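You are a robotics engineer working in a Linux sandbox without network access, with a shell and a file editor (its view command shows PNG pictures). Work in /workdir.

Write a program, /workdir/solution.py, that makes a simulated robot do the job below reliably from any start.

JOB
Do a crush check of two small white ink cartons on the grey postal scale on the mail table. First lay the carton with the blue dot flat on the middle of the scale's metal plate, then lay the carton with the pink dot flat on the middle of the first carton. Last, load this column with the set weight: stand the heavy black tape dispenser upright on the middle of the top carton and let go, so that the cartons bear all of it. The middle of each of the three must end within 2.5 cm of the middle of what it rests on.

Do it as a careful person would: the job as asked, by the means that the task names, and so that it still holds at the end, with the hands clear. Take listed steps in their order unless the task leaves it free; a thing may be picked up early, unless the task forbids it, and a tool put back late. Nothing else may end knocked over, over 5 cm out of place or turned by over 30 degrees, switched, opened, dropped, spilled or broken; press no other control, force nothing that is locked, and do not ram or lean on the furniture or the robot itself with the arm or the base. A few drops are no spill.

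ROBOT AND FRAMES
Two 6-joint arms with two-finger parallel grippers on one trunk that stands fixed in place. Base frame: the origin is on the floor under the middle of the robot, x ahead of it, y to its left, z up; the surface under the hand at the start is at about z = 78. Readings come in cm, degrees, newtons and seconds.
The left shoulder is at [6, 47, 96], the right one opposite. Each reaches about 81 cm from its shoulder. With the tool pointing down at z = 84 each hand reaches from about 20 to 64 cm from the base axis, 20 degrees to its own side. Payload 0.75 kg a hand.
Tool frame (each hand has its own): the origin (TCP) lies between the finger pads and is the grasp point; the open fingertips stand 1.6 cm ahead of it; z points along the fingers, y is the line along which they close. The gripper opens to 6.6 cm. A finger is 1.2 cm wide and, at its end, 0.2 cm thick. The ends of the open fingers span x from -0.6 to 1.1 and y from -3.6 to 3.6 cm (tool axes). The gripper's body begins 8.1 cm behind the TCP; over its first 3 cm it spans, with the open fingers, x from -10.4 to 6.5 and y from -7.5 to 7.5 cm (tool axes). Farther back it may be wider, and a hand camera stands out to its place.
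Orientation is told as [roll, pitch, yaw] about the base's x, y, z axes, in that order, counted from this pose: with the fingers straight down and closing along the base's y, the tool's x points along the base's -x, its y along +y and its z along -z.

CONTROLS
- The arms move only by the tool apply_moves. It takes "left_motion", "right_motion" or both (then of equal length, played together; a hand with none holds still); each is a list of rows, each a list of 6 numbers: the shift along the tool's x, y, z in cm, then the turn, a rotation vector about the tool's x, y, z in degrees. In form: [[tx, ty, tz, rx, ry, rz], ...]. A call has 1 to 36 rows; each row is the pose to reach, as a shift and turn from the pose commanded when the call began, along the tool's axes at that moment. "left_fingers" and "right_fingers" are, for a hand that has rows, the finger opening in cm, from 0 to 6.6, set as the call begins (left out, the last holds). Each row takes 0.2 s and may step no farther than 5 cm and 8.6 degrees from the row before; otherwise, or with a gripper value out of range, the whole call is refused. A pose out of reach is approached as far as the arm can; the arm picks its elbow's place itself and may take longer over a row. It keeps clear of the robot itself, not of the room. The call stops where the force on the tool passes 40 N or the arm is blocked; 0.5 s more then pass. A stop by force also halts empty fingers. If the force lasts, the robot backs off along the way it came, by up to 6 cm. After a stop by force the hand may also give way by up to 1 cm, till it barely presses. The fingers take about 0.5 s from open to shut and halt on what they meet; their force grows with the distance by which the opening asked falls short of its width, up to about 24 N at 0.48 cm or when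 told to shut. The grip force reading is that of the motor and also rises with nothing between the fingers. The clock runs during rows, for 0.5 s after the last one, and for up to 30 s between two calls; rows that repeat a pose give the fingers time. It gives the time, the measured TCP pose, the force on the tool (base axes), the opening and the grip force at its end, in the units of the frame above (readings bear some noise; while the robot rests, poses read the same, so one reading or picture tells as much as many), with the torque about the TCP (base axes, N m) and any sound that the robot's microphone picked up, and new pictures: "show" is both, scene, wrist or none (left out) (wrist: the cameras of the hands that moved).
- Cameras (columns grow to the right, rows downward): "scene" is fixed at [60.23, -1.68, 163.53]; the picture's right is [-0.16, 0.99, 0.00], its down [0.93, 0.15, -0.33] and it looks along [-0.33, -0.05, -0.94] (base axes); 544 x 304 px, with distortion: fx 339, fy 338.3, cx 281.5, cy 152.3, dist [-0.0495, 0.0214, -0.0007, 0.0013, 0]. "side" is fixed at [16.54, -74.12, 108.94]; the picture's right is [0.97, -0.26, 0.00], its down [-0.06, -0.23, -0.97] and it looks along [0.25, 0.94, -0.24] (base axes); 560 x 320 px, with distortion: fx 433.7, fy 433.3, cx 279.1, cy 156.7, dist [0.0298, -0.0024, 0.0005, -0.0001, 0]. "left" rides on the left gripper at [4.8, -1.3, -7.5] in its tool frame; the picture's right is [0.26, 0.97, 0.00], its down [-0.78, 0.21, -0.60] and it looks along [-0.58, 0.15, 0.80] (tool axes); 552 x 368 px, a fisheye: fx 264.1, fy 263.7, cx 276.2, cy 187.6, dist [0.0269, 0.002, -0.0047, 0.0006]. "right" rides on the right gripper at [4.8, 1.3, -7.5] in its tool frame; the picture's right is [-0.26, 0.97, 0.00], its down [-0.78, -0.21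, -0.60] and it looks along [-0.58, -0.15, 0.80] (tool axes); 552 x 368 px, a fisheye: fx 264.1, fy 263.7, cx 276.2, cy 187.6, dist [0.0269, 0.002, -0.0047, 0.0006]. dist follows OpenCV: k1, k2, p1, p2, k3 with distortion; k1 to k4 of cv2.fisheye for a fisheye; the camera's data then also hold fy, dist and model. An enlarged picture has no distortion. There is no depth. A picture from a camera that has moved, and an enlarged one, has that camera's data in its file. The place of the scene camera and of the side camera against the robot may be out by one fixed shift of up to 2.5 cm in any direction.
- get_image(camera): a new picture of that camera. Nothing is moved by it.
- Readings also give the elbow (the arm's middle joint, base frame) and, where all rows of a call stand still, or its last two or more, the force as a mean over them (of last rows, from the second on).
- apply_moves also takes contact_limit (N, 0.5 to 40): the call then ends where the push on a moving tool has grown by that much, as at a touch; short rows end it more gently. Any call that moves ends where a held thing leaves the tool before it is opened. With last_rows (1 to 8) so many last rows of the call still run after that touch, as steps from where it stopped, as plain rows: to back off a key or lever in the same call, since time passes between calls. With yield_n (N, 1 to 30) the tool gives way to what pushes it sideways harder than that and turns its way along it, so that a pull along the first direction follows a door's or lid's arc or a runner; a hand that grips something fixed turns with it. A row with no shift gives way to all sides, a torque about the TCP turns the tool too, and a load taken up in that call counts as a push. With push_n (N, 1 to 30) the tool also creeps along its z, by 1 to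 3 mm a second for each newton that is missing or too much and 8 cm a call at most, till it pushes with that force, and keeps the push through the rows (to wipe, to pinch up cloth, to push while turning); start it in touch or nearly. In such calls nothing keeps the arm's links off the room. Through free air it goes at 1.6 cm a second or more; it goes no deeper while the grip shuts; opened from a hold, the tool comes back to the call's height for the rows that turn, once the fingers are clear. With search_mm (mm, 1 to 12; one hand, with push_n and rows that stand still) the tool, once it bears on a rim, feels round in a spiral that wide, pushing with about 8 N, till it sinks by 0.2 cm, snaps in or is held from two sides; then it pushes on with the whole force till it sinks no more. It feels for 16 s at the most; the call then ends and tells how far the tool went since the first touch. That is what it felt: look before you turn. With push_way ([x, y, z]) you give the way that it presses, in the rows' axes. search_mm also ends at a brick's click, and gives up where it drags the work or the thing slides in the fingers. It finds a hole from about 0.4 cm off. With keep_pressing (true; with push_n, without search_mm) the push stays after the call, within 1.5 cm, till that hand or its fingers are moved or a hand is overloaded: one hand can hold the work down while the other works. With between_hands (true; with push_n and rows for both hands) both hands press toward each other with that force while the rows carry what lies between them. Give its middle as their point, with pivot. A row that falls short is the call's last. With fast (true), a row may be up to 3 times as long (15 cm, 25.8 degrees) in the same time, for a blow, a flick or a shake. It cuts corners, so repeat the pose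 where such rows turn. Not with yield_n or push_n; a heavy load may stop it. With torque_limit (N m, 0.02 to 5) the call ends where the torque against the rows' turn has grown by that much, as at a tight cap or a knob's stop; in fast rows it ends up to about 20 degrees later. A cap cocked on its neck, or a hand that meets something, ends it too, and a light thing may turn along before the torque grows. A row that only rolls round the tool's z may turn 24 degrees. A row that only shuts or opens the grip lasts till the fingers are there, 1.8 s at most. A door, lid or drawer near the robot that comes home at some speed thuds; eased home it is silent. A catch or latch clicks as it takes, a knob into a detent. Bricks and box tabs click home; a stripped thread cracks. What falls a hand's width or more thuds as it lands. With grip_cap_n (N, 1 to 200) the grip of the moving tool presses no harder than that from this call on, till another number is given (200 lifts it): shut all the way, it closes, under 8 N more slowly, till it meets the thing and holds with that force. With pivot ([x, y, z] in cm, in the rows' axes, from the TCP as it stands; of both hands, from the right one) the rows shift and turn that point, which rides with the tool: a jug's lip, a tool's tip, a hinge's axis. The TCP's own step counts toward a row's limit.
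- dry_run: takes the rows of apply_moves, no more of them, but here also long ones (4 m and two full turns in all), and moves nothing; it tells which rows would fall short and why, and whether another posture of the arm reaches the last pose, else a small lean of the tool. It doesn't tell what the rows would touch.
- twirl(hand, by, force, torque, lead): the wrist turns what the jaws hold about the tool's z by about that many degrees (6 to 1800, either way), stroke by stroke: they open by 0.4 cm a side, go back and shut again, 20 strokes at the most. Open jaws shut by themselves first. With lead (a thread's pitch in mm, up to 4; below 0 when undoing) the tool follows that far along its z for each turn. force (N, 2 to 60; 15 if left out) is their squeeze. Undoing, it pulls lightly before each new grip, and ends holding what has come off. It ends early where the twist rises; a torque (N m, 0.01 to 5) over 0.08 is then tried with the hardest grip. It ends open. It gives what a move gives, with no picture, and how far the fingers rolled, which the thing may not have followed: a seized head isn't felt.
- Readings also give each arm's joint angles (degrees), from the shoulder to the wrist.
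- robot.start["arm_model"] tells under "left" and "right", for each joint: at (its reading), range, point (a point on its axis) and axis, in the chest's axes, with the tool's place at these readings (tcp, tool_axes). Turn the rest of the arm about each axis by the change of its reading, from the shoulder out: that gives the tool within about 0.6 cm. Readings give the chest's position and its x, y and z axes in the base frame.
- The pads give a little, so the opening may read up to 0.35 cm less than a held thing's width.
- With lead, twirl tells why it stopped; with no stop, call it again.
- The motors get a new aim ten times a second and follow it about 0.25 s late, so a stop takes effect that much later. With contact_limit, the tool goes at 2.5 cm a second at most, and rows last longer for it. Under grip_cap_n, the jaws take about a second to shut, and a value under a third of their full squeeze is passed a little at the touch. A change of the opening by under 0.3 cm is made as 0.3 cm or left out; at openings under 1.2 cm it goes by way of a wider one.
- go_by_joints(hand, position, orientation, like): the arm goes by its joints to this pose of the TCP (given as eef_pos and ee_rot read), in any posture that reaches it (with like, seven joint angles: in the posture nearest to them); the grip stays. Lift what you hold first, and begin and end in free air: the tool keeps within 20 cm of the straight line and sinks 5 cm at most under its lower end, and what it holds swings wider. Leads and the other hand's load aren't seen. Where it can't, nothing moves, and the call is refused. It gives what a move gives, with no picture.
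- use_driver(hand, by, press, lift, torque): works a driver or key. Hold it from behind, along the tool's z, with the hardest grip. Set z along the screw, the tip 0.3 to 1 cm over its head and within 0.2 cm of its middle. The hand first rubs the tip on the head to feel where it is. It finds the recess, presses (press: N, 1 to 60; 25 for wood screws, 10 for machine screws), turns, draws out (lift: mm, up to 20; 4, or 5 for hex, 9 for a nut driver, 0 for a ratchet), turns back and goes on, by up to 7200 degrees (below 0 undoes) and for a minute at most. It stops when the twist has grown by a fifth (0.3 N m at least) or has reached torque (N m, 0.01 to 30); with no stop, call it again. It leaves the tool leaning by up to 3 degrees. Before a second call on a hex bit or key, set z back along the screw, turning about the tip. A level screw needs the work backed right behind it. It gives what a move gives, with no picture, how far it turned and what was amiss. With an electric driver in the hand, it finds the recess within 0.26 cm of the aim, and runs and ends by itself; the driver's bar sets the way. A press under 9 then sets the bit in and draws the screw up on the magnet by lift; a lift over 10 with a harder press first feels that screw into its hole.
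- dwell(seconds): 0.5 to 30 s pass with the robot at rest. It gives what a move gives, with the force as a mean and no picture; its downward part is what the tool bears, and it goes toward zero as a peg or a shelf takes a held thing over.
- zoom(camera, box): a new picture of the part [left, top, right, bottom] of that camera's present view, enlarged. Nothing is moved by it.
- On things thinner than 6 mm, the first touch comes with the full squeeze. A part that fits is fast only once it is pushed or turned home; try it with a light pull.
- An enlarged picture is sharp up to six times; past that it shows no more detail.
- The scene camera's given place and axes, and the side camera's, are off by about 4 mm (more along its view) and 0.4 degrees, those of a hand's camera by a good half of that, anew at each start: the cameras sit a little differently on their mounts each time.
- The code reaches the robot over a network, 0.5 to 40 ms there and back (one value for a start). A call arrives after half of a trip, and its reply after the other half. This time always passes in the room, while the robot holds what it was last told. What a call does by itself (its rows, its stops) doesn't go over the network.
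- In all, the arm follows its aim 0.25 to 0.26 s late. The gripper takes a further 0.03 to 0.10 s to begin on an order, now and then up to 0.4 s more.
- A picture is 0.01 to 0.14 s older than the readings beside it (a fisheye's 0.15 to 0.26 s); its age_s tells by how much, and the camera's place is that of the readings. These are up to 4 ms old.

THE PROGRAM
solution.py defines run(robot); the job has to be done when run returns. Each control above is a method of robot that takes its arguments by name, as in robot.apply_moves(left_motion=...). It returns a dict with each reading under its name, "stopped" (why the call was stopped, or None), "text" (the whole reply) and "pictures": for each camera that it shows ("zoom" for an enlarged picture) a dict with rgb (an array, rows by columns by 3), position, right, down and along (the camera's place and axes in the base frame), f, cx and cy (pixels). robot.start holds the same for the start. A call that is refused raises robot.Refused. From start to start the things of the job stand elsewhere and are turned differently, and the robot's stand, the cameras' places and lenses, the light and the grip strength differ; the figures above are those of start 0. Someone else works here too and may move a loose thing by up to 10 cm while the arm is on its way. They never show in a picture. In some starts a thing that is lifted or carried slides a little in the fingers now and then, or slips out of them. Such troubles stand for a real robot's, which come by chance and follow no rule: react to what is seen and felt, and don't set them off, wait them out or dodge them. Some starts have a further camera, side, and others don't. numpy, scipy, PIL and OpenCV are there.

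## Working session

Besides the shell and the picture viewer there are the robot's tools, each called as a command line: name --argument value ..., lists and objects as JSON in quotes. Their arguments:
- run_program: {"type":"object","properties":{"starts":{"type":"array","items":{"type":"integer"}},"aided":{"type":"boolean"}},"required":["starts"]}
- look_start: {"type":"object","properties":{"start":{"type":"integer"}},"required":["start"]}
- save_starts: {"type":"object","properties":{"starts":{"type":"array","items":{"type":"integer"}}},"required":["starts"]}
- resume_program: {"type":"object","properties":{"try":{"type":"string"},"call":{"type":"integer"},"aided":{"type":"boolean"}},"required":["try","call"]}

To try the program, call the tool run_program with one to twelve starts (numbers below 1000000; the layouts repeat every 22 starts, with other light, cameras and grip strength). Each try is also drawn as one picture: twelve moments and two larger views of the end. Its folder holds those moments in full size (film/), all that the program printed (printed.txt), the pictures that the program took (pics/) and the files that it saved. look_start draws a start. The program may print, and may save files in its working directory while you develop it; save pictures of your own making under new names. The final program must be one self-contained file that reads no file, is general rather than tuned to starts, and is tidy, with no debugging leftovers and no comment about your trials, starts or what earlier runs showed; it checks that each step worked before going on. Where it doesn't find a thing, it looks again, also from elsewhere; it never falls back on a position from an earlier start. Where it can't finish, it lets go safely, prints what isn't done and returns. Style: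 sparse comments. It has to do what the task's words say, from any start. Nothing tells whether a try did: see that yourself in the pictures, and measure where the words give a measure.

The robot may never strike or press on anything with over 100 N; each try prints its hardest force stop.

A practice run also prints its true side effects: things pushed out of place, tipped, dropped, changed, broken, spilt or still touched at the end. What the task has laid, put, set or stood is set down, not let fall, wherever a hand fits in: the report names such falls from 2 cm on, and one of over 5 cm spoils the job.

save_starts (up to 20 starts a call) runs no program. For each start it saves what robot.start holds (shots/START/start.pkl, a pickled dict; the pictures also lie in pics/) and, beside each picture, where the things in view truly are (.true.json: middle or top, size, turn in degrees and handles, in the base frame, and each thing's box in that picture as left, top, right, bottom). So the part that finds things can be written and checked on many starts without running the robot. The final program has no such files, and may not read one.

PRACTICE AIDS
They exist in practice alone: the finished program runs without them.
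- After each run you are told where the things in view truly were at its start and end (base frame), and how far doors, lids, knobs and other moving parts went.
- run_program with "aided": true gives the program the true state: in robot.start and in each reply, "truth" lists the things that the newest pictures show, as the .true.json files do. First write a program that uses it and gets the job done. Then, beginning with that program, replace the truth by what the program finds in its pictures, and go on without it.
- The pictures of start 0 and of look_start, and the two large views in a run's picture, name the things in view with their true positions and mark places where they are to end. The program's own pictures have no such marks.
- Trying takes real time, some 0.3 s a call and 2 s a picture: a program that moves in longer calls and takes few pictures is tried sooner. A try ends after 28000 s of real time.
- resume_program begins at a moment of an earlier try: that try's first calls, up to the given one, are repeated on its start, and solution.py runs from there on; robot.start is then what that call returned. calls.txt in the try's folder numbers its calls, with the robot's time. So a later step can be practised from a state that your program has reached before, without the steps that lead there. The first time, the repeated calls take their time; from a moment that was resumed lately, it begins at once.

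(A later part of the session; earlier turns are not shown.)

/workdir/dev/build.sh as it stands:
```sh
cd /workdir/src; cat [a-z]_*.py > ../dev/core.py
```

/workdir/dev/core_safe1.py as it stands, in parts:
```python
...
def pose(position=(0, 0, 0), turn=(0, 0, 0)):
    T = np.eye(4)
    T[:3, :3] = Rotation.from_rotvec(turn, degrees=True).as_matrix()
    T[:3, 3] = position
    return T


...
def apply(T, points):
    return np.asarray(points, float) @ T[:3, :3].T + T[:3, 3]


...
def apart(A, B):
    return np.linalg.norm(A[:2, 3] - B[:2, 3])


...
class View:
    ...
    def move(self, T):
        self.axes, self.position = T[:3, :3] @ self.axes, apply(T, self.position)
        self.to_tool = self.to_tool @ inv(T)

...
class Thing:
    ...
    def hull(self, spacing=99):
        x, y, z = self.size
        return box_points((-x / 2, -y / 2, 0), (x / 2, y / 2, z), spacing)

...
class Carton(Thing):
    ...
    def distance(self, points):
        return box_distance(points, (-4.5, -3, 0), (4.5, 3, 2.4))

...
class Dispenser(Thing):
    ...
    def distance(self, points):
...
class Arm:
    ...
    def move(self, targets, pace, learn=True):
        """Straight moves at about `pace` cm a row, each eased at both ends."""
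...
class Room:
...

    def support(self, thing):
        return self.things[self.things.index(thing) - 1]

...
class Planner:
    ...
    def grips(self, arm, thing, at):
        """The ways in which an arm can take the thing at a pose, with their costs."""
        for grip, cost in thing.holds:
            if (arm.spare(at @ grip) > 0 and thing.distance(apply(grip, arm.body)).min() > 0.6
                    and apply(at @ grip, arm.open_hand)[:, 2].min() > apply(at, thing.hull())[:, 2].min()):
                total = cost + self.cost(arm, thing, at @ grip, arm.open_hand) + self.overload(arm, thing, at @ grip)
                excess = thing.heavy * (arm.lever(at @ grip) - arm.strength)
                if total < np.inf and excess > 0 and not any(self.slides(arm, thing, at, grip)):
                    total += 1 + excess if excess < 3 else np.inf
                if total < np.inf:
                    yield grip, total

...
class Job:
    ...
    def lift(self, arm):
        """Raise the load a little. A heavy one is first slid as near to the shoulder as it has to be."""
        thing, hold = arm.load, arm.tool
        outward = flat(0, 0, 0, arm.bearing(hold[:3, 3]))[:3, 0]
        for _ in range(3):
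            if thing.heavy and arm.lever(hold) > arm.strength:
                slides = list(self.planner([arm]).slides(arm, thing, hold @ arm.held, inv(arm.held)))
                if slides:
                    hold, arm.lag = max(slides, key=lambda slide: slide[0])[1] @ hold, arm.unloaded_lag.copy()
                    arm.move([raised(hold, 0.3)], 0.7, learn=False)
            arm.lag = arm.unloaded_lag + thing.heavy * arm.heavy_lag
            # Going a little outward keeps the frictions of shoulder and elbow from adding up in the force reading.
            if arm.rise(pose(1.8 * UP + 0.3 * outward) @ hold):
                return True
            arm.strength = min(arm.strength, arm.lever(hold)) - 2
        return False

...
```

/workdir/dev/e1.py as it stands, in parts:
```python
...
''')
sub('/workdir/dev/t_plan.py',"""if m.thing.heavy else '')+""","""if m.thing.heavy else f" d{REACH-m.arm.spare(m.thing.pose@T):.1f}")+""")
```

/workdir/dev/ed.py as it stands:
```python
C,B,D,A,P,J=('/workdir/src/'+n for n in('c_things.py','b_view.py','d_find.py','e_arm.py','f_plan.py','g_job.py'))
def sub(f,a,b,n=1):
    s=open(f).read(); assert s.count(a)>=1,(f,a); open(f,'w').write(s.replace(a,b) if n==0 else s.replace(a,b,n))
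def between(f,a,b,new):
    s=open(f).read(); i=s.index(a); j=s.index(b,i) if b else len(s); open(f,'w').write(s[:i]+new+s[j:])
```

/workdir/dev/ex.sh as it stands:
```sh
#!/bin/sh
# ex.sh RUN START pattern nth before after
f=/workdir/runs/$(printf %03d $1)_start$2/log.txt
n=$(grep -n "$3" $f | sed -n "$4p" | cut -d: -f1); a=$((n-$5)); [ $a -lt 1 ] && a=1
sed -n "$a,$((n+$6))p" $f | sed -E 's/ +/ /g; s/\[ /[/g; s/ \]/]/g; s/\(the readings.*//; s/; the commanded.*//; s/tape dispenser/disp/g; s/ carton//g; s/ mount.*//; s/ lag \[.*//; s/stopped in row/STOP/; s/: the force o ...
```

View /tmp/a.png

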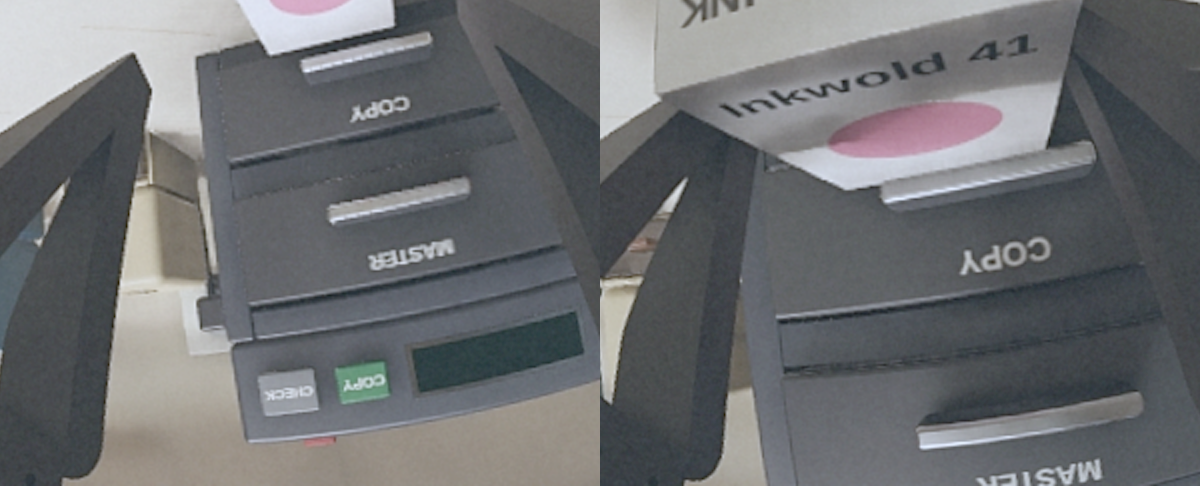

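```bash
cd /workdir/dev; cat > /tmp/e2.py <<'E'
import sys; sys.path.insert(0,'/workdir/dev')
from ed import *
sub(P,'''    def support(self, thing):''','''    def way_out(self, thing, at):
        """The shift that draws a thing out from under the machines' handles."""
        return pose((min(0, self.back - 2 - apply(at, thing.hull())[:, 0].max()), 0, 0))

    def support(self, thing):''')
sub(P,'''        """The ways in which an arm can take the thing at a pose, with their costs."""
        for grip, cost in thing.holds:
''','''        """The ways in which an arm can take the thing at a pose, with their costs."""
        out = self.room.way_out(thing, at)
        for grip, cost in thing.holds:
''')
sub(P,'''                excess = thing.heavy''','''                if out[0, 3] < 0 and self.room.distance(apply(out @ at @ grip, arm.open_hand), thing).min() < 0.3:
                    total += 2
                excess = thing.heavy''')
sub(J,'''        """Raise the load a little. A heavy one is first slid as near to the shoulder as it has to be."""
        thing, hold = arm.load, arm.tool
''','''        """Raise the load a little. It is first slid clear of the machines and, if heavy, near enough to the shoulder."""
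        thing = arm.load
        hold = self.room.way_out(thing, thing.pose) @ arm.tool
        if apart(hold, arm.tool) > 0.3:
            arm.move([hold], 0.7, learn=False)
''')
E
python3 /tmp/e2.py && sh build.sh && python3 t_plan.py | md5sum; python3 t_plan.py | grep -c "t:sta"; ./ex.sh 27 13 "was stopped" 1 6 12; ./ex.sh 27 15 "was stopped" 1 5 9
```

```text
6522d1a025808809965209cf1f42a2fb  -
22
 #107 190.1s l 3r [33.6 1.39 82.37] F[13.8 -18.8 -13.1] o5.80 d51 
 #108 get_image 'left'}
 best disp: (33.6,0.9,80.0 y76 t0.4) m1.00 r0.70 t1.0 s0.81 TRUE(33.5,0.9,79.9 y75 t0)@108
 load True moved [-0.09 0. 0.05] [0. -0.31 0.]
SET_DOWN
 #109 192.6s l 11r [33.77 1.14 88.32] F[1.4 -0.7 0.4] o0.00 d51 STOP 6 (left hand): the held thing left the tool
PRINT the left arm was stopped
RECOVER
 #110 195.3s l 11r [33.74 0.99 94.51] F[1. -2. -8.5] o0.00 d53 
 #111 196.1s l 0r [33.59 1.2 94.78] F[-11.1 16.3 -4.4] o0.00 d53 
 fingers 6.6
 #112 198.0s l 5r [33.61 1.17 94.76] F[-0.4 1.6 3.6] o6.59 d53 
SURVEY
 #113 203.3s l 24r [25.31 45.08 104.71] F[10.2 -1.9 4.2] o6.59 d35 
 #114 zoom 'scene'
 #115 zoom 'scene'
 #116 zoom 'scene'
 search disp z78.0: (33.6,0.8,78.1 y75 t0.6) m1.00 r0.82 s1.00 TRUE(33.6,0.9,78.0 y75 t0)@116
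 search disp z78.0: (34.2,2.9,77.6 y76 t0.7) m0.89 r0.88 s1.00 TRUE(33.6,0.9,78.0 y75 t0)@116
 #21 get_image 'right'}
 best blue: (34.7,-15.9,79.8 y0 t0.9) m1.00 r0.87 t1.0 s0.84 TRUE(34.2,-15.9,79.9 y1 t0)@21
 load True moved [-0.22 -0. 0.1] [0. -0.59 0.]
SET_DOWN
 #22 50.9s r 4r [32.09 -15.98 83.04] F[-0.5 -0.5 -0.6] o0.00 d37 STOP 4 (right hand): the held thing left the tool
PRINT the right arm was stopped
RECOVER
 #23 53.6s r 11r [32.09 -15.84 89.19] F[0.4 -1. -9.1] o0.00 d39 
 #24 54.4s r 0r [31.87 -16.16 89.22] F[-3.6 -6.4 -4.2] o0.00 d39 
 fingers 6.6
 #25 56.3s r 5r [31.88 -16.13 89.25] F[0.5 -0.1 -2.8] o6.60 d39 
SURVEY
 #26 59.8s r 15r [25.28 -44.98 104.56] F[11.1 2.8 4.1] o6.60 d34 
 #27 zoom 'scene'
 #28 zoom 'scene'
```

run_program --starts '[17,100,101,102,103,104,105,106,107,108,109,110]' --aided true

```text
start 17: the program ran to its end; ended at 303 s after 165 calls; force stops 0; side effects: none; picture: runs/028_start17/film.png
truly, at the start (base frame, cm): cyan ink box middle [43.8, -8.9, 79.2], turned 90.0 degrees; postal scale pan top [51.0, 12.0, 82.4], turned -90.0 degrees; magenta ink box middle [58.3, -17.4, 79.2], turned 90.0 degrees; tape dispenser middle [36.9, -30.4, 81.6], turned -180.0 degrees; postal scale unit switch middle [38.8, 5.0, 81.5], turned to -7.0 degrees (shut -7.0, open 7.0); postal scale tare button middle [38.8, 17.2, 81.3], slid to -0.0 (shut 0.0, open 0.2); postal scale power button middle [38.8, 19.8, 81.3], slid to -0.0 (shut 0.0, open 0.2); postal scale middle [48.0, 12.0, 79.5], turned -90.0 degrees; scale pan middle [51.0, 12.0, 82.1], slid to 0.05 (shut -0.1, open 0.7); disc duplicator check button middle [64.7, -22.3, 95.5], slid to -0.0 (shut 0.0, open 0.2); disc duplicator copy button middle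 [64.7, -19.0, 95.5], slid to -0.0 (shut 0.0, open 0.2); blunt pencil middle [52.0, -35.2, 78.4], turned -93.0 degrees; disc duplicator power switch middle [69.0, -22.0, 98.5], turned to -7.0 degrees (shut -7.0, open 7.0); blunt pencil middle [55.0, -35.2, 78.4], turned -84.0 degrees; mail table far left drawer middle [48.3, -7.3, 65.6], slid to 0.0 (shut 0.0, open 35.2); label printer print button middle [71.6, 13.0, 86.8], slid to -0.0 (shut 0.0, open 0.2)
truly, at the end (base frame, cm): cyan ink box middle [50.7, 11.6, 83.4], turned 53.0 degrees; postal scale pan top [51.0, 12.0, 82.2], turned -90.0 degrees; magenta ink box middle [50.7, 11.5, 85.8], turned 54.0 degrees; tape dispenser middle [50.5, 10.8, 90.5], turned 143.0 degrees; coaster with transfer middle [40.0, -61.0, 78.2], turned -85.0 degrees; postal scale power button middle [38.8, 19.8, 81.3], slid to -0.0 (shut 0.0, open 0.2); postal scale tare button middle [38.8, 17.2, 81.3], slid to -0.0 (shut 0.0, open 0.2); blunt pencil middle [52.0, -35.2, 78.4], turned -93.0 degrees; coaster heat press power switch middle [55.5, -54.0, 80.1], turned to -7.0 degrees (shut -7.0, open 7.0); coaster with transfer middle [40.0, -72.0, 78.2], turned -80.0 degrees; blunt pencil middle [55.0, -35.2, 78.4], turned -84.0 degrees
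truly, parts that move: postal scale unit switch turns from -7 (shut) to 7 (open) degrees: -7 at the start, -7 to -7 on the way, -7 at the end; postal scale tare button slides from 0 (shut) to 2 (open) mm: -0 at the start, -0 to -0 on the way, -0 at the end; postal scale power button slides from 0 (shut) to 2 (open) mm: -0 at the start, -0 to -0 on the way, -0 at the end; scale pan slides from -1 (shut) to 7 (open) mm: 0.5 at the start, 0.5 to 2.9 on the way, 2.3 at the end; disc duplicator check button slides from 0 (shut) to 2 (open) mm: -0 at the start, -0 to -0 on the way, -0 at the end; disc duplicator copy button slides from 0 (shut) to 2 (open) mm: -0 at the start, -0 to -0 on the way, -0 at the end; disc duplicator power switch turns from -7 (shut) to 7 (open) degrees: -7 at the start, -7 to -7 on the way, -7 at the end; mail table far left drawer slides from 0 (shut) to 352 (open) mm: 0 at the start, 0 to 0 on the way, 0 at the end
relay: blue carton, right hand
stack: blue carton, left hand
relay: pink carton, right hand
stack: pink carton, left hand
relay: tape dispenser, right hand
stack: tape dispenser, left hand
done

start 100: the program ran to its end; ended at 201 s after 115 calls; force stops 0; side effects: none; picture: runs/028_start100/film.png
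truly, at the start (base frame, cm): cyan ink box middle [32.9, -1.9, 79.2], turned 90.0 degrees; postal scale pan top [51.0, 17.0, 82.4], turned -90.0 degrees; magenta ink box middle [46.4, 1.2, 79.2], turned 90.0 degrees; tape dispenser middle [44.4, -12.9, 81.6], turned -180.0 degrees; postal scale unit switch middle [38.8, 10.0, 81.5], turned to -7.0 degrees (shut -7.0, open 7.0); postal scale tare button middle [38.8, 22.2, 81.3], slid to -0.0 (shut 0.0, open 0.2); postal scale power button middle [38.8, 24.8, 81.3], slid to -0.0 (shut 0.0, open 0.2); scale pan middle [51.0, 17.0, 82.1], slid to 0.05 (shut -0.1, open 0.7); postal scale middle [48.0, 17.0, 79.5], turned -90.0 degrees; disc duplicator copy button middle [64.7, -14.0, 95.5], slid to -0.0 (shut 0.0, open 0.2); disc duplicator check button middle [64.7, -17.3, 95.5], slid to -0.0 (shut 0.0, open 0.2); label printer print button middle [71.6, 18.0, 86.8], slid to -0.0 (shut 0.0, open 0.2); label printer power switch middle [71.6, 25.8, 87.0], turned to -7.0 degrees (shut -7.0, open 7.0); disc duplicator power switch middle [69.0, -17.0, 98.5], turned to -7.0 degrees (shut -7.0, open 7.0); blunt pencil middle [52.0, -30.2, 78.4], turned -93.0 degrees; mail table far left drawer middle [48.3, -2.3, 65.6], slid to 0.0 (shut 0.0, open 35.2)
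truly, at the end (base frame, cm): cyan ink box middle [51.1, 16.6, 83.4], turned 53.0 degrees; postal scale pan top [51.0, 17.0, 82.2], turned -90.0 degrees; magenta ink box middle [51.0, 16.6, 85.8], turned 54.0 degrees; tape dispenser middle [51.0, 16.5, 90.6], turned 143.0 degrees; coaster with transfer middle [40.0, -56.0, 78.2], turned -85.0 degrees; postal scale power button middle [38.8, 24.8, 81.3], slid to -0.0 (shut 0.0, open 0.2); postal scale tare button middle [38.8, 22.2, 81.3], slid to -0.0 (shut 0.0, open 0.2); coaster with transfer middle [40.0, -67.0, 78.2], turned -80.0 degrees; coaster heat press power switch middle [55.5, -49.0, 80.1], turned to -7.0 degrees (shut -7.0, open 7.0); blunt pencil middle [52.0, -30.2, 78.4], turned -93.0 degrees; blunt pencil middle [55.0, -30.2, 78.4], turned -84.0 degrees; postal scale middle [48.0, 17.0, 79.5], turned -90.0 degrees; postal scale unit switch middle [38.8, 10.0, 81.5], turned to -7.0 degrees (shut -7.0, open 7.0); scale pan middle [51.0, 17.0, 81.9], slid to 0.23 (shut -0.1, open 0.7)
truly, parts that move: postal scale unit switch turns from -7 (shut) to 7 (open) degrees: -7 at the start, -7 to -7 on the way, -7 at the end; postal scale tare button slides from 0 (shut) to 2 (open) mm: -0 at the start, -0 to -0 on the way, -0 at the end; postal scale power button slides from 0 (shut) to 2 (open) mm: -0 at the start, -0 to -0 on the way, -0 at the end; scale pan slides from -1 (shut) to 7 (open) mm: 0.5 at the start, 0.5 to 2.8 on the way, 2.3 at the end; disc duplicator copy button slides from 0 (shut) to 2 (open) mm: -0 at the start, -0 to -0 on the way, -0 at the end; disc duplicator check button slides from 0 (shut) to 2 (open) mm: -0 at the start, -0 to -0 on the way, -0 at the end; label printer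 print button slides from 0 (shut) to 2 (open) mm: -0 at the start, -0 to -0 on the way, -0 at the end; label printer power switch turns from -7 (shut) to 7 (open) degrees: -7 at the start, -7 to -7 on the way, -7 at the end
stack: blue carton, left hand
stack: pink carton, left hand
relay: tape dispenser, right hand
stack: tape dispenser, left hand
done

start 101: the program ran to its end; ended at 291 s after 147 calls; force stops 0; side effects: none; picture: runs/028_start101/film.png
truly, at the start (base frame, cm): cyan ink box middle [37.9, 5.2, 79.2], turned 90.0 degrees; postal scale pan top [51.0, 22.0, 82.4], turned -90.0 degrees; magenta ink box middle [56.5, 6.0, 79.2], turned 90.0 degrees; tape dispenser middle [46.5, -6.7, 81.6], turned -180.0 degrees; postal scale tare button middle [38.8, 27.2, 81.3], slid to -0.0 (shut 0.0, open 0.2); postal scale unit switch middle [38.8, 15.0, 81.5], turned to -7.0 degrees (shut -7.0, open 7.0); postal scale power button middle [38.8, 29.8, 81.3], slid to -0.0 (shut 0.0, open 0.2); scale pan middle [51.0, 22.0, 82.1], slid to 0.05 (shut -0.1, open 0.7); postal scale middle [48.0, 22.0, 79.5], turned -90.0 degrees; disc duplicator copy button middle [64.7, -9.0, 95.5], slid to -0.0 (shut 0.0, open 0.2); disc duplicator check button middle [64.7, -12.3, 95.5], slid to -0.0 (shut 0.0, open 0.2); label printer print button middle [71.6, 23.0, 86.8], slid to -0.0 (shut 0.0, open 0.2); blunt pencil middle [52.0, -25.2, 78.4], turned -93.0 degrees; disc duplicator power switch middle [69.0, -12.0, 98.5], turned to -7.0 degrees (shut -7.0, open 7.0); label printer power switch middle [71.6, 30.8, 87.0], turned to -7.0 degrees (shut -7.0, open 7.0); blunt pencil middle [55.0, -25.2, 78.4], turned -84.0 degrees
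truly, at the end (base frame, cm): cyan ink box middle [51.6, 22.0, 83.4], turned 61.0 degrees; postal scale pan top [51.0, 22.0, 82.2], turned -90.0 degrees; magenta ink box middle [51.6, 22.1, 85.8], turned 63.0 degrees; tape dispenser middle [51.4, 22.0, 90.6], turned -26.0 degrees; postal scale power button middle [38.8, 29.8, 81.3], slid to -0.0 (shut 0.0, open 0.2); coaster with transfer middle [40.0, -51.0, 78.2], turned -85.0 degrees; postal scale tare button middle [38.8, 27.2, 81.3], slid to -0.0 (shut 0.0, open 0.2); coaster with transfer middle [40.0, -62.0, 78.2], turned -80.0 degrees; coaster heat press power switch middle [55.5, -44.0, 80.1], turned to -7.0 degrees (shut -7.0, open 7.0); postal scale unit switch middle [38.8, 15.0, 81.5], turned to -7.0 degrees (shut -7.0, open 7.0); postal scale middle [48.0, 22.0, 79.5], turned -90.0 degrees; scale pan middle [51.0, 22.0, 81.9], slid to 0.23 (shut -0.1, open 0.7); blunt pencil middle [51.2, -25.1, 78.4], turned -89.0 degrees; blunt pencil middle [55.0, -25.4, 78.4], turned -84.0 degrees
truly, parts that move: postal scale tare button slides from 0 (shut) to 2 (open) mm: -0 at the start, -0 to -0 on the way, -0 at the end; postal scale unit switch turns from -7 (shut) to 7 (open) degrees: -7 at the start, -7 to -7 on the way, -7 at the end; postal scale power button slides from 0 (shut) to 2 (open) mm: -0 at the start, -0 to -0 on the way, -0 at the end; scale pan slides from -1 (shut) to 7 (open) mm: 0.5 at the start, 0.5 to 2.9 on the way, 2.3 at the end; disc duplicator copy button slides from 0 (shut) to 2 (open) mm: -0 at the start, -0 to -0 on the way, -0 at the end; disc duplicator check button slides from 0 (shut) to 2 (open) mm: -0 at the start, -0 to -0 on the way, -0 at the end; label printer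 print button slides from 0 (shut) to 2 (open) mm: -0 at the start, -0 to -0 on the way, -0 at the end; disc duplicator power switch turns from -7 (shut) to 7 (open) degrees: -7 at the start, -7 to -7 on the way, -7 at the end
stack: blue carton, left hand
relay: tape dispenser, right hand
the tape dispenser has shifted
the tape dispenser is not where it was
pull: pink carton, left hand
stack: pink carton, left hand
relay: tape dispenser, right hand
stack: tape dispenser, left hand
done

start 102: the program ran to its end; ended at 279 s after 159 calls; force stops 0; side effects: none; picture: runs/028_start102/film.png
truly, at the start (base frame, cm): cyan ink box middle [42.3, -4.8, 79.2], turned 90.0 degrees; postal scale pan top [51.0, 17.0, 82.4], turned -90.0 degrees; magenta ink box middle [58.9, 1.4, 79.2], turned 90.0 degrees; tape dispenser middle [43.3, -13.5, 81.6], turned -180.0 degrees; postal scale unit switch middle [38.8, 10.0, 81.5], turned to -7.0 degrees (shut -7.0, open 7.0); postal scale tare button middle [38.8, 22.2, 81.3], slid to -0.0 (shut 0.0, open 0.2); postal scale power button middle [38.8, 24.8, 81.3], slid to -0.0 (shut 0.0, open 0.2); postal scale middle [48.0, 17.0, 79.5], turned -90.0 degrees; scale pan middle [51.0, 17.0, 82.1], slid to 0.05 (shut -0.1, open 0.7); disc duplicator copy button middle [64.7, -14.0, 95.5], slid to -0.0 (shut 0.0, open 0.2); disc duplicator check button middle [64.7, -17.3, 95.5], slid to -0.0 (shut 0.0, open 0.2); blunt pencil middle [52.0, -30.2, 78.4], turned -93.0 degrees; disc duplicator power switch middle [69.0, -17.0, 98.5], turned to -7.0 degrees (shut -7.0, open 7.0)
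truly, at the end (base frame, cm): cyan ink box middle [51.6, 17.6, 83.4], turned 57.0 degrees; postal scale pan top [51.0, 17.0, 82.2], turned -90.0 degrees; magenta ink box middle [51.6, 17.5, 85.8], turned 57.0 degrees; tape dispenser middle [52.1, 18.0, 90.6], turned 144.0 degrees; coaster with transfer middle [40.0, -56.0, 78.2], turned -85.0 degrees; postal scale power button middle [38.8, 24.8, 81.3], slid to -0.0 (shut 0.0, open 0.2); postal scale tare button middle [38.8, 22.2, 81.3], slid to -0.0 (shut 0.0, open 0.2); coaster with transfer middle [40.0, -67.0, 78.2], turned -80.0 degrees; coaster heat press power switch middle [55.5, -49.0, 80.1], turned to -7.0 degrees (shut -7.0, open 7.0); blunt pencil middle [52.0, -30.2, 78.4], turned -93.0 degrees; blunt pencil middle [55.0, -30.2, 78.4], turned -84.0 degrees; postal scale middle [48.0, 17.0, 79.5], turned -90.0 degrees; postal scale unit switch middle [38.8, 10.0, 81.5], turned to -7.0 degrees (shut -7.0, open 7.0); scale pan middle [51.0, 17.0, 81.9], slid to 0.23 (shut -0.1, open 0.7)
truly, parts that move: postal scale unit switch turns from -7 (shut) to 7 (open) degrees: -7 at the start, -7 to -7 on the way, -7 at the end; postal scale tare button slides from 0 (shut) to 2 (open) mm: -0 at the start, -0 to -0 on the way, -0 at the end; postal scale power button slides from 0 (shut) to 2 (open) mm: -0 at the start, -0 to -0 on the way, -0 at the end; scale pan slides from -1 (shut) to 7 (open) mm: 0.5 at the start, 0.5 to 3.2 on the way, 2.3 at the end; disc duplicator copy button slides from 0 (shut) to 2 (open) mm: -0 at the start, -0 to -0 on the way, -0 at the end; disc duplicator check button slides from 0 (shut) to 2 (open) mm: -0 at the start, -0 to -0 on the way, -0 at the end; disc duplicator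 power switch turns from -7 (shut) to 7 (open) degrees: -7 at the start, -7 to -7 on the way, -7 at the end; coaster heat press power switch turns from -7 (shut) to 7 (open) degrees: -7 at the start, -7 to -7 on the way, -7 at the end
stack: blue carton, left hand
pull: pink carton, right hand
relay: pink carton, right hand
stack: pink carton, left hand
relay: tape dispenser, right hand
stack: tape dispenser, left hand
done

start 103: the program ran to its end; ended at 351 s after 188 calls; force stops 0; side effects: none; picture: runs/028_start103/film.png
truly, at the start (base frame, cm): cyan ink box middle [33.9, -16.1, 79.2], turned 90.0 degrees; postal scale pan top [51.0, 12.0, 82.4], turned -90.0 degrees; magenta ink box middle [50.5, -9.3, 79.2], turned 90.0 degrees; tape dispenser middle [41.6, -23.8, 81.6], turned -180.0 degrees; postal scale unit switch middle [38.8, 5.0, 81.5], turned to -7.0 degrees (shut -7.0, open 7.0); postal scale tare button middle [38.8, 17.2, 81.3], slid to -0.0 (shut 0.0, open 0.2); postal scale power button middle [38.8, 19.8, 81.3], slid to -0.0 (shut 0.0, open 0.2); scale pan middle [51.0, 12.0, 82.1], slid to 0.05 (shut -0.1, open 0.7); postal scale middle [48.0, 12.0, 79.5], turned -90.0 degrees; disc duplicator check button middle [64.7, -22.3, 95.5], slid to -0.0 (shut 0.0, open 0.2); disc duplicator copy button middle [64.7, -19.0, 95.5], slid to -0.0 (shut 0.0, open 0.2); blunt pencil middle [52.0, -35.2, 78.4], turned -93.0 degrees; disc duplicator power switch middle [69.0, -22.0, 98.5], turned to -7.0 degrees (shut -7.0, open 7.0); blunt pencil middle [55.0, -35.2, 78.4], turned -84.0 degrees; label printer print button middle [71.6, 13.0, 86.8], slid to -0.0 (shut 0.0, open 0.2); mail table far left drawer middle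 [48.3, -7.3, 65.6], slid to 0.0 (shut 0.0, open 35.2)
truly, at the end (base frame, cm): cyan ink box middle [51.0, 11.8, 83.4], turned 57.0 degrees; postal scale pan top [51.0, 12.0, 82.2], turned -90.0 degrees; magenta ink box middle [50.8, 11.6, 85.8], turned 57.0 degrees; tape dispenser middle [50.3, 11.3, 90.6], turned 144.0 degrees; coaster with transfer middle [40.0, -61.0, 78.2], turned -85.0 degrees; postal scale power button middle [38.8, 19.8, 81.3], slid to -0.0 (shut 0.0, open 0.2); blunt pencil middle [52.0, -35.2, 78.4], turned -93.0 degrees; postal scale tare button middle [38.8, 17.2, 81.3], slid to -0.0 (shut 0.0, open 0.2); coaster heat press power switch middle [55.5, -54.0, 80.1], turned to -7.0 degrees (shut -7.0, open 7.0); coaster with transfer middle [40.0, -72.0, 78.2], turned -80.0 degrees; blunt pencil middle [55.0, -35.2, 78.4], turned -84.0 degrees
truly, parts that move: postal scale unit switch turns from -7 (shut) to 7 (open) degrees: -7 at the start, -7 to -7 on the way, -7 at the end; postal scale tare button slides from 0 (shut) to 2 (open) mm: -0 at the start, -0 to -0 on the way, -0 at the end; postal scale power button slides from 0 (shut) to 2 (open) mm: -0 at the start, -0 to -0 on the way, -0 at the end; scale pan slides from -1 (shut) to 7 (open) mm: 0.5 at the start, 0.5 to 2.8 on the way, 2.3 at the end; disc duplicator check button slides from 0 (shut) to 2 (open) mm: -0 at the start, -0 to -0 on the way, -0 at the end; disc duplicator copy button slides from 0 (shut) to 2 (open) mm: -0 at the start, -0 to -0 on the way, -0 at the end; disc duplicator power switch turns from -7 (shut) to 7 (open) degrees: -7 at the start, -7 to -7 on the way, -7 at the end; label printer print button slides from 0 (shut) to 2 (open) mm: -0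 at the start, -0 to -0 on the way, -0 at the end
relay: blue carton, right hand
stack: blue carton, left hand
relay: pink carton, right hand
stack: pink carton, left hand
relay: tape dispenser, right hand
stack: tape dispenser, left hand
the tape dispenser has slid in the fingers
stack: tape dispenser, left hand
done

start 104: the program ran to its end; ended at 390 s after 208 calls; force stops 0; side effects: none; picture: runs/028_start104/film.png
truly, at the start (base frame, cm): cyan ink box middle [34.9, -13.5, 79.2], turned 90.0 degrees; postal scale pan top [51.0, 12.0, 82.4], turned -90.0 degrees; magenta ink box middle [56.9, -19.3, 79.2], turned 90.0 degrees; tape dispenser middle [41.1, -33.2, 81.6], turned -180.0 degrees; postal scale unit switch middle [38.8, 5.0, 81.5], turned to -7.0 degrees (shut -7.0, open 7.0); postal scale tare button middle [38.8, 17.2, 81.3], slid to -0.0 (shut 0.0, open 0.2); postal scale power button middle [38.8, 19.8, 81.3], slid to -0.0 (shut 0.0, open 0.2); scale pan middle [51.0, 12.0, 82.1], slid to 0.05 (shut -0.1, open 0.7); postal scale middle [48.0, 12.0, 79.5], turned -90.0 degrees; blunt pencil middle [52.0, -35.2, 78.4], turned -93.0 degrees; blunt pencil middle [55.0, -35.2, 78.4], turned -84.0 degrees; disc duplicator check button middle [64.7, -22.3, 95.5], slid to -0.0 (shut 0.0, open 0.2); disc duplicator copy button middle [64.7, -19.0, 95.5], slid to -0.0 (shut 0.0, open 0.2); coaster heat press power switch middle [55.5, -54.0, 80.1], turned to -7.0 degrees (shut -7.0, open 7.0); coaster with transfer middle [40.0, -61.0, 78.2], turned -85.0 degrees; disc duplicator power switch middle [69.0, -22.0, 98.5], turned to -7.0 degrees (shut -7.0, open 7.0)
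truly, at the end (base frame, cm): cyan ink box middle [51.3, 11.9, 83.4], turned 53.0 degrees; postal scale pan top [51.0, 12.0, 82.2], turned -90.0 degrees; magenta ink box middle [51.4, 11.8, 85.8], turned 52.0 degrees; tape dispenser middle [51.7, 12.0, 90.6], turned 141.0 degrees; coaster with transfer middle [40.0, -61.0, 78.2], turned -85.0 degrees; postal scale power button middle [38.8, 19.8, 81.3], slid to -0.0 (shut 0.0, open 0.2); blunt pencil middle [52.0, -35.2, 78.4], turned -93.0 degrees; postal scale tare button middle [38.8, 17.2, 81.3], slid to -0.0 (shut 0.0, open 0.2); coaster heat press power switch middle [55.5, -54.0, 80.1], turned to -7.0 degrees (shut -7.0, open 7.0); coaster with transfer middle [40.0, -72.0, 78.2], turned -80.0 degrees; blunt pencil middle [55.0, -35.2, 78.4], turned -84.0 degrees
truly, parts that move: postal scale unit switch turns from -7 (shut) to 7 (open) degrees: -7 at the start, -7 to -7 on the way, -7 at the end; postal scale tare button slides from 0 (shut) to 2 (open) mm: -0 at the start, -0 to -0 on the way, -0 at the end; postal scale power button slides from 0 (shut) to 2 (open) mm: -0 at the start, -0 to -0 on the way, -0 at the end; scale pan slides from -1 (shut) to 7 (open) mm: 0.5 at the start, 0.5 to 2.5 on the way, 2.3 at the end; disc duplicator check button slides from 0 (shut) to 2 (open) mm: -0 at the start, -0 to -0 on the way, -0 at the end; disc duplicator copy button slides from 0 (shut) to 2 (open) mm: -0 at the start, -0 to -0 on the way, -0 at the end; coaster heat press power switch turns from -7 (shut) to 7 (open) degrees: -7 at the start, -7 to -7 on the way, -7 at the end; disc duplicator power switch turns from -7 (shut) to 7 (open) degrees: -7 at the start, -7 to -7 on the way, -7 at the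 end
relay: blue carton, right hand
the blue carton has shifted
the blue carton is not where it was
relay: blue carton, right hand
stack: blue carton, left hand
relay: pink carton, right hand
stack: pink carton, left hand
relay: tape dispenser, right hand
stack: tape dispenser, left hand
the left arm was stopped
stack: tape dispenser, left hand
done

start 105: the program ran to its end; ended at 329 s after 176 calls; force stops 0; side effects: none; picture: runs/028_start105/film.png
truly, at the start (base frame, cm): cyan ink box middle [43.8, -8.9, 79.2], turned 90.0 degrees; postal scale pan top [51.0, 12.0, 82.4], turned -90.0 degrees; magenta ink box middle [58.3, -17.4, 79.2], turned 90.0 degrees; tape dispenser middle [36.9, -30.4, 81.6], turned -180.0 degrees; postal scale unit switch middle [38.8, 5.0, 81.5], turned to -7.0 degrees (shut -7.0, open 7.0); postal scale tare button middle [38.8, 17.2, 81.3], slid to -0.0 (shut 0.0, open 0.2); postal scale power button middle [38.8, 19.8, 81.3], slid to -0.0 (shut 0.0, open 0.2); scale pan middle [51.0, 12.0, 82.1], slid to 0.05 (shut -0.1, open 0.7); postal scale middle [48.0, 12.0, 79.5], turned -90.0 degrees; disc duplicator copy button middle [64.7, -19.0, 95.5], slid to -0.0 (shut 0.0, open 0.2); disc duplicator check button middle [64.7, -22.3, 95.5], slid to -0.0 (shut 0.0, open 0.2); label printer print button middle [71.6, 13.0, 86.8], slid to -0.0 (shut 0.0, open 0.2); disc duplicator power switch middle [69.0, -22.0, 98.5], turned to -7.0 degrees (shut -7.0, open 7.0); blunt pencil middle [52.0, -35.2, 78.4], turned -93.0 degrees; mail table far left drawer middle [48.3, -7.3, 65.6], slid to 0.0 (shut 0.0, open 35.2); blunt pencil middle [55.0, -35.2, 78.4], turned -84.0 degrees
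truly, at the end (base frame, cm): cyan ink box middle [51.0, 11.1, 83.4], turned 53.0 degrees; postal scale pan top [51.0, 12.0, 82.2], turned -90.0 degrees; magenta ink box middle [51.0, 11.0, 85.8], turned 54.0 degrees; tape dispenser middle [50.6, 10.6, 90.6], turned 144.0 degrees; coaster with transfer middle [40.0, -61.0, 78.2], turned -85.0 degrees; postal scale power button middle [38.8, 19.8, 81.3], slid to -0.0 (shut 0.0, open 0.2); blunt pencil middle [52.0, -35.2, 78.4], turned -93.0 degrees; postal scale tare button middle [38.8, 17.2, 81.3], slid to -0.0 (shut 0.0, open 0.2); coaster heat press power switch middle [55.5, -54.0, 80.1], turned to -7.0 degrees (shut -7.0, open 7.0); coaster with transfer middle [40.0, -72.0, 78.2], turned -80.0 degrees; blunt pencil middle [55.0, -35.2, 78.4], turned -84.0 degrees
truly, parts that move: postal scale unit switch turns from -7 (shut) to 7 (open) degrees: -7 at the start, -7 to -7 on the way, -7 at the end; postal scale tare button slides from 0 (shut) to 2 (open) mm: -0 at the start, -0 to -0 on the way, -0 at the end; postal scale power button slides from 0 (shut) to 2 (open) mm: -0 at the start, -0 to -0 on the way, -0 at the end; scale pan slides from -1 (shut) to 7 (open) mm: 0.5 at the start, 0.5 to 4.1 on the way, 2.3 at the end; disc duplicator copy button slides from 0 (shut) to 2 (open) mm: -0 at the start, -0 to -0 on the way, -0 at the end; disc duplicator check button slides from 0 (shut) to 2 (open) mm: -0 at the start, -0 to -0 on the way, -0 at the end; label printer print button slides from 0 (shut) to 2 (open) mm: -0 at the start, -0 to -0 on the way, -0 at the end; disc duplicator power switch turns from -7 (shut) to 7 (open) degrees: -7 at the start, -7 to -7 on the way, -7 at the end
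relay: blue carton, right hand
stack: blue carton, left hand
relay: pink carton, right hand
the pink carton has shifted
relay: pink carton, right hand
stack: pink carton, left hand
relay: tape dispenser, right hand
stack: tape dispenser, left hand
done

start 106: the program ran to its end; ended at 312 s after 171 calls; force stops 0; side effects: none; picture: runs/028_start106/film.png
truly, at the start (base frame, cm): cyan ink box middle [36.7, -2.7, 79.2], turned 90.0 degrees; postal scale pan top [51.0, 17.0, 82.4], turned -90.0 degrees; magenta ink box middle [57.3, -14.7, 79.2], turned 90.0 degrees; tape dispenser middle [35.8, -18.4, 81.6], turned -180.0 degrees; postal scale unit switch middle [38.8, 10.0, 81.5], turned to -7.0 degrees (shut -7.0, open 7.0); postal scale tare button middle [38.8, 22.2, 81.3], slid to -0.0 (shut 0.0, open 0.2); postal scale power button middle [38.8, 24.8, 81.3], slid to -0.0 (shut 0.0, open 0.2); scale pan middle [51.0, 17.0, 82.1], slid to 0.05 (shut -0.1, open 0.7); postal scale middle [48.0, 17.0, 79.5], turned -90.0 degrees; blunt pencil middle [52.0, -30.2, 78.4], turned -93.0 degrees; disc duplicator check button middle [64.7, -17.3, 95.5], slid to -0.0 (shut 0.0, open 0.2); disc duplicator copy button middle [64.7, -14.0, 95.5], slid to -0.0 (shut 0.0, open 0.2); blunt pencil middle [55.0, -30.2, 78.4], turned -84.0 degrees; disc duplicator power switch middle [69.0, -17.0, 98.5], turned to -7.0 degrees (shut -7.0, open 7.0); duplicator master tray middle [70.7, -11.0, 87.3], slid to 0.0 (shut 0.0, open 14.5); mail table far left drawer middle [48.3, -2.3, 65.6], slid to 0.0 (shut 0.0, open 35.2)
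truly, at the end (base frame, cm): cyan ink box middle [50.9, 16.9, 83.4], turned 58.0 degrees; postal scale pan top [51.0, 17.0, 82.2], turned -90.0 degrees; magenta ink box middle [51.0, 17.1, 85.8], turned 57.0 degrees; tape dispenser middle [51.1, 17.0, 90.6], turned 149.0 degrees; coaster with transfer middle [40.0, -56.0, 78.2], turned -85.0 degrees; postal scale power button middle [38.8, 24.8, 81.3], slid to -0.0 (shut 0.0, open 0.2); postal scale tare button middle [38.8, 22.2, 81.3], slid to -0.0 (shut 0.0, open 0.2); coaster with transfer middle [40.0, -67.0, 78.2], turned -80.0 degrees; coaster heat press power switch middle [55.5, -49.0, 80.1], turned to -7.0 degrees (shut -7.0, open 7.0); blunt pencil middle [52.0, -30.2, 78.4], turned -93.0 degrees; blunt pencil middle [55.0, -30.2, 78.4], turned -84.0 degrees; postal scale middle [48.0, 17.0, 79.5], turned -90.0 degrees; postal scale unit switch middle [38.8, 10.0, 81.5], turned to -7.0 degrees (shut -7.0, open 7.0); scale pan middle [51.0, 17.0, 81.9], slid to 0.22 (shut -0.1, open 0.7)
truly, parts that move: postal scale unit switch turns from -7 (shut) to 7 (open) degrees: -7 at the start, -7 to -7 on the way, -7 at the end; postal scale tare button slides from 0 (shut) to 2 (open) mm: -0 at the start, -0 to -0 on the way, -0 at the end; postal scale power button slides from 0 (shut) to 2 (open) mm: -0 at the start, -0 to -0 on the way, -0 at the end; scale pan slides from -1 (shut) to 7 (open) mm: 0.5 at the start, 0.5 to 3 on the way, 2.2 at the end; disc duplicator check button slides from 0 (shut) to 2 (open) mm: -0 at the start, -0 to -0 on the way, -0 at the end; disc duplicator copy button slides from 0 (shut) to 2 (open) mm: -0 at the start, -0 to -0 on the way, -0 at the end; disc duplicator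 power switch turns from -7 (shut) to 7 (open) degrees: -7 at the start, -7 to -7 on the way, -7 at the end; duplicator master tray slides from 0 (shut) to 145 (open) mm: 0 at the start, 0 to 0 on the way, 0 at the end
stack: blue carton, left hand
the blue carton has shifted
pull: blue carton, left hand
stack: blue carton, left hand
the left hand has met something
stack: blue carton, left hand
relay: pink carton, right hand
stack: pink carton, left hand
relay: tape dispenser, right hand
stack: tape dispenser, left hand
done

start 107: the program ran to its end; ended at 316 s after 165 calls; force stops 0; side effects: none; picture: runs/028_start107/film.png
truly, at the start (base frame, cm): cyan ink box middle [32.8, -13.1, 79.2], turned 90.0 degrees; postal scale pan top [51.0, 12.0, 82.4], turned -90.0 degrees; magenta ink box middle [55.5, -6.2, 79.2], turned 90.0 degrees; tape dispenser middle [39.5, -32.5, 81.6], turned -180.0 degrees; postal scale unit switch middle [38.8, 5.0, 81.5], turned to -7.0 degrees (shut -7.0, open 7.0); disc duplicator check button middle [64.7, -22.3, 95.5], slid to -0.0 (shut 0.0, open 0.2); disc duplicator copy button middle [64.7, -19.0, 95.5], slid to -0.0 (shut 0.0, open 0.2); postal scale tare button middle [38.8, 17.2, 81.3], slid to -0.0 (shut 0.0, open 0.2); blunt pencil middle [52.0, -35.2, 78.4], turned -93.0 degrees; disc duplicator power switch middle [69.0, -22.0, 98.5], turned to -7.0 degrees (shut -7.0, open 7.0); postal scale power button middle [38.8, 19.8, 81.3], slid to -0.0 (shut 0.0, open 0.2); blunt pencil middle [55.0, -35.2, 78.4], turned -84.0 degrees; scale pan middle [51.0, 12.0, 82.1], slid to 0.05 (shut -0.1, open 0.7); postal scale middle [48.0, 12.0, 79.5], turned -90.0 degrees; duplicator master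 tray middle [70.7, -16.0, 87.3], slid to 0.0 (shut 0.0, open 14.5); coaster heat press power switch middle [55.5, -54.0, 80.1], turned to -7.0 degrees (shut -7.0, open 7.0)
truly, at the end (base frame, cm): cyan ink box middle [51.3, 11.5, 83.4], turned 53.0 degrees; postal scale pan top [51.0, 12.0, 82.2], turned -90.0 degrees; magenta ink box middle [51.1, 11.5, 85.8], turned 53.0 degrees; tape dispenser middle [50.9, 11.3, 90.6], turned 144.0 degrees; coaster with transfer middle [40.0, -61.0, 78.2], turned -85.0 degrees; postal scale power button middle [38.8, 19.8, 81.3], slid to -0.0 (shut 0.0, open 0.2); postal scale tare button middle [38.8, 17.2, 81.3], slid to -0.0 (shut 0.0, open 0.2); blunt pencil middle [52.0, -35.2, 78.4], turned -93.0 degrees; coaster heat press power switch middle [55.5, -54.0, 80.1], turned to -7.0 degrees (shut -7.0, open 7.0); coaster with transfer middle [40.0, -72.0, 78.2], turned -80.0 degrees; blunt pencil middle [55.0, -35.2, 78.4], turned -84.0 degrees
truly, parts that move: postal scale unit switch turns from -7 (shut) to 7 (open) degrees: -7 at the start, -7 to -7 on the way, -7 at the end; disc duplicator check button slides from 0 (shut) to 2 (open) mm: -0 at the start, -0 to -0 on the way, -0 at the end; disc duplicator copy button slides from 0 (shut) to 2 (open) mm: -0 at the start, -0 to -0 on the way, -0 at the end; postal scale tare button slides from 0 (shut) to 2 (open) mm: -0 at the start, -0 to -0 on the way, -0 at the end; disc duplicator power switch turns from -7 (shut) to 7 (open) degrees: -7 at the start, -7 to -7 on the way, -7 at the end; postal scale power button slides from 0 (shut) to 2 (open) mm: -0 at the start, -0 to -0 on the way, -0 at the end; scale pan slides from -1 (shut) to 7 (open) mm: 0.5 at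 the start, 0.5 to 2.6 on the way, 2.3 at the end; duplicator master tray slides from 0 (shut) to 145 (open) mm: 0 at the start, 0 to 0 on the way, 0 at the end
relay: blue carton, right hand
stack: blue carton, left hand
relay: pink carton, right hand
stack: pink carton, left hand
relay: tape dispenser, right hand
stack: tape dispenser, left hand
done

start 108: the program ran to its end; ended at 293 s after 160 calls; force stops 0; side effects: none; picture: runs/028_start108/film.png
truly, at the start (base frame, cm): cyan ink box middle [32.9, -7.8, 79.2], turned 90.0 degrees; postal scale pan top [51.0, 12.0, 82.4], turned -90.0 degrees; magenta ink box middle [47.8, -4.5, 79.2], turned 90.0 degrees; tape dispenser middle [37.9, -20.6, 81.6], turned -180.0 degrees; postal scale tare button middle [38.8, 17.2, 81.3], slid to -0.0 (shut 0.0, open 0.2); postal scale power button middle [38.8, 19.8, 81.3], slid to -0.0 (shut 0.0, open 0.2); postal scale unit switch middle [38.8, 5.0, 81.5], turned to -7.0 degrees (shut -7.0, open 7.0); scale pan middle [51.0, 12.0, 82.1], slid to 0.05 (shut -0.1, open 0.7); postal scale middle [48.0, 12.0, 79.5], turned -90.0 degrees; disc duplicator copy button middle [64.7, -19.0, 95.5], slid to -0.0 (shut 0.0, open 0.2); disc duplicator check button middle [64.7, -22.3, 95.5], slid to -0.0 (shut 0.0, open 0.2); blunt pencil middle [52.0, -35.2, 78.4], turned -93.0 degrees; disc duplicator power switch middle [69.0, -22.0, 98.5], turned to -7.0 degrees (shut -7.0, open 7.0); blunt pencil middle [55.0, -35.2, 78.4], turned -84.0 degrees; label printer print button middle [71.6, 13.0, 86.8], slid to -0.0 (shut 0.0, open 0.2); label printer power switch middle [71.6, 20.8, 87.0], turned to -7.0 degrees (shut -7.0, open 7.0)
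truly, at the end (base frame, cm): cyan ink box middle [50.9, 11.7, 83.4], turned 48.0 degrees; postal scale pan top [51.0, 12.0, 82.2], turned -90.0 degrees; magenta ink box middle [50.8, 11.7, 85.8], turned 47.0 degrees; tape dispenser middle [50.9, 11.7, 90.6], turned 136.0 degrees; coaster with transfer middle [40.0, -61.0, 78.2], turned -85.0 degrees; postal scale power button middle [38.8, 19.8, 81.3], slid to -0.0 (shut 0.0, open 0.2); postal scale tare button middle [38.8, 17.2, 81.3], slid to -0.0 (shut 0.0, open 0.2); blunt pencil middle [52.0, -35.2, 78.4], turned -93.0 degrees; coaster heat press power switch middle [55.5, -54.0, 80.1], turned to -7.0 degrees (shut -7.0, open 7.0); coaster with transfer middle [40.0, -72.0, 78.2], turned -80.0 degrees; blunt pencil middle [55.0, -35.2, 78.4], turned -84.0 degrees
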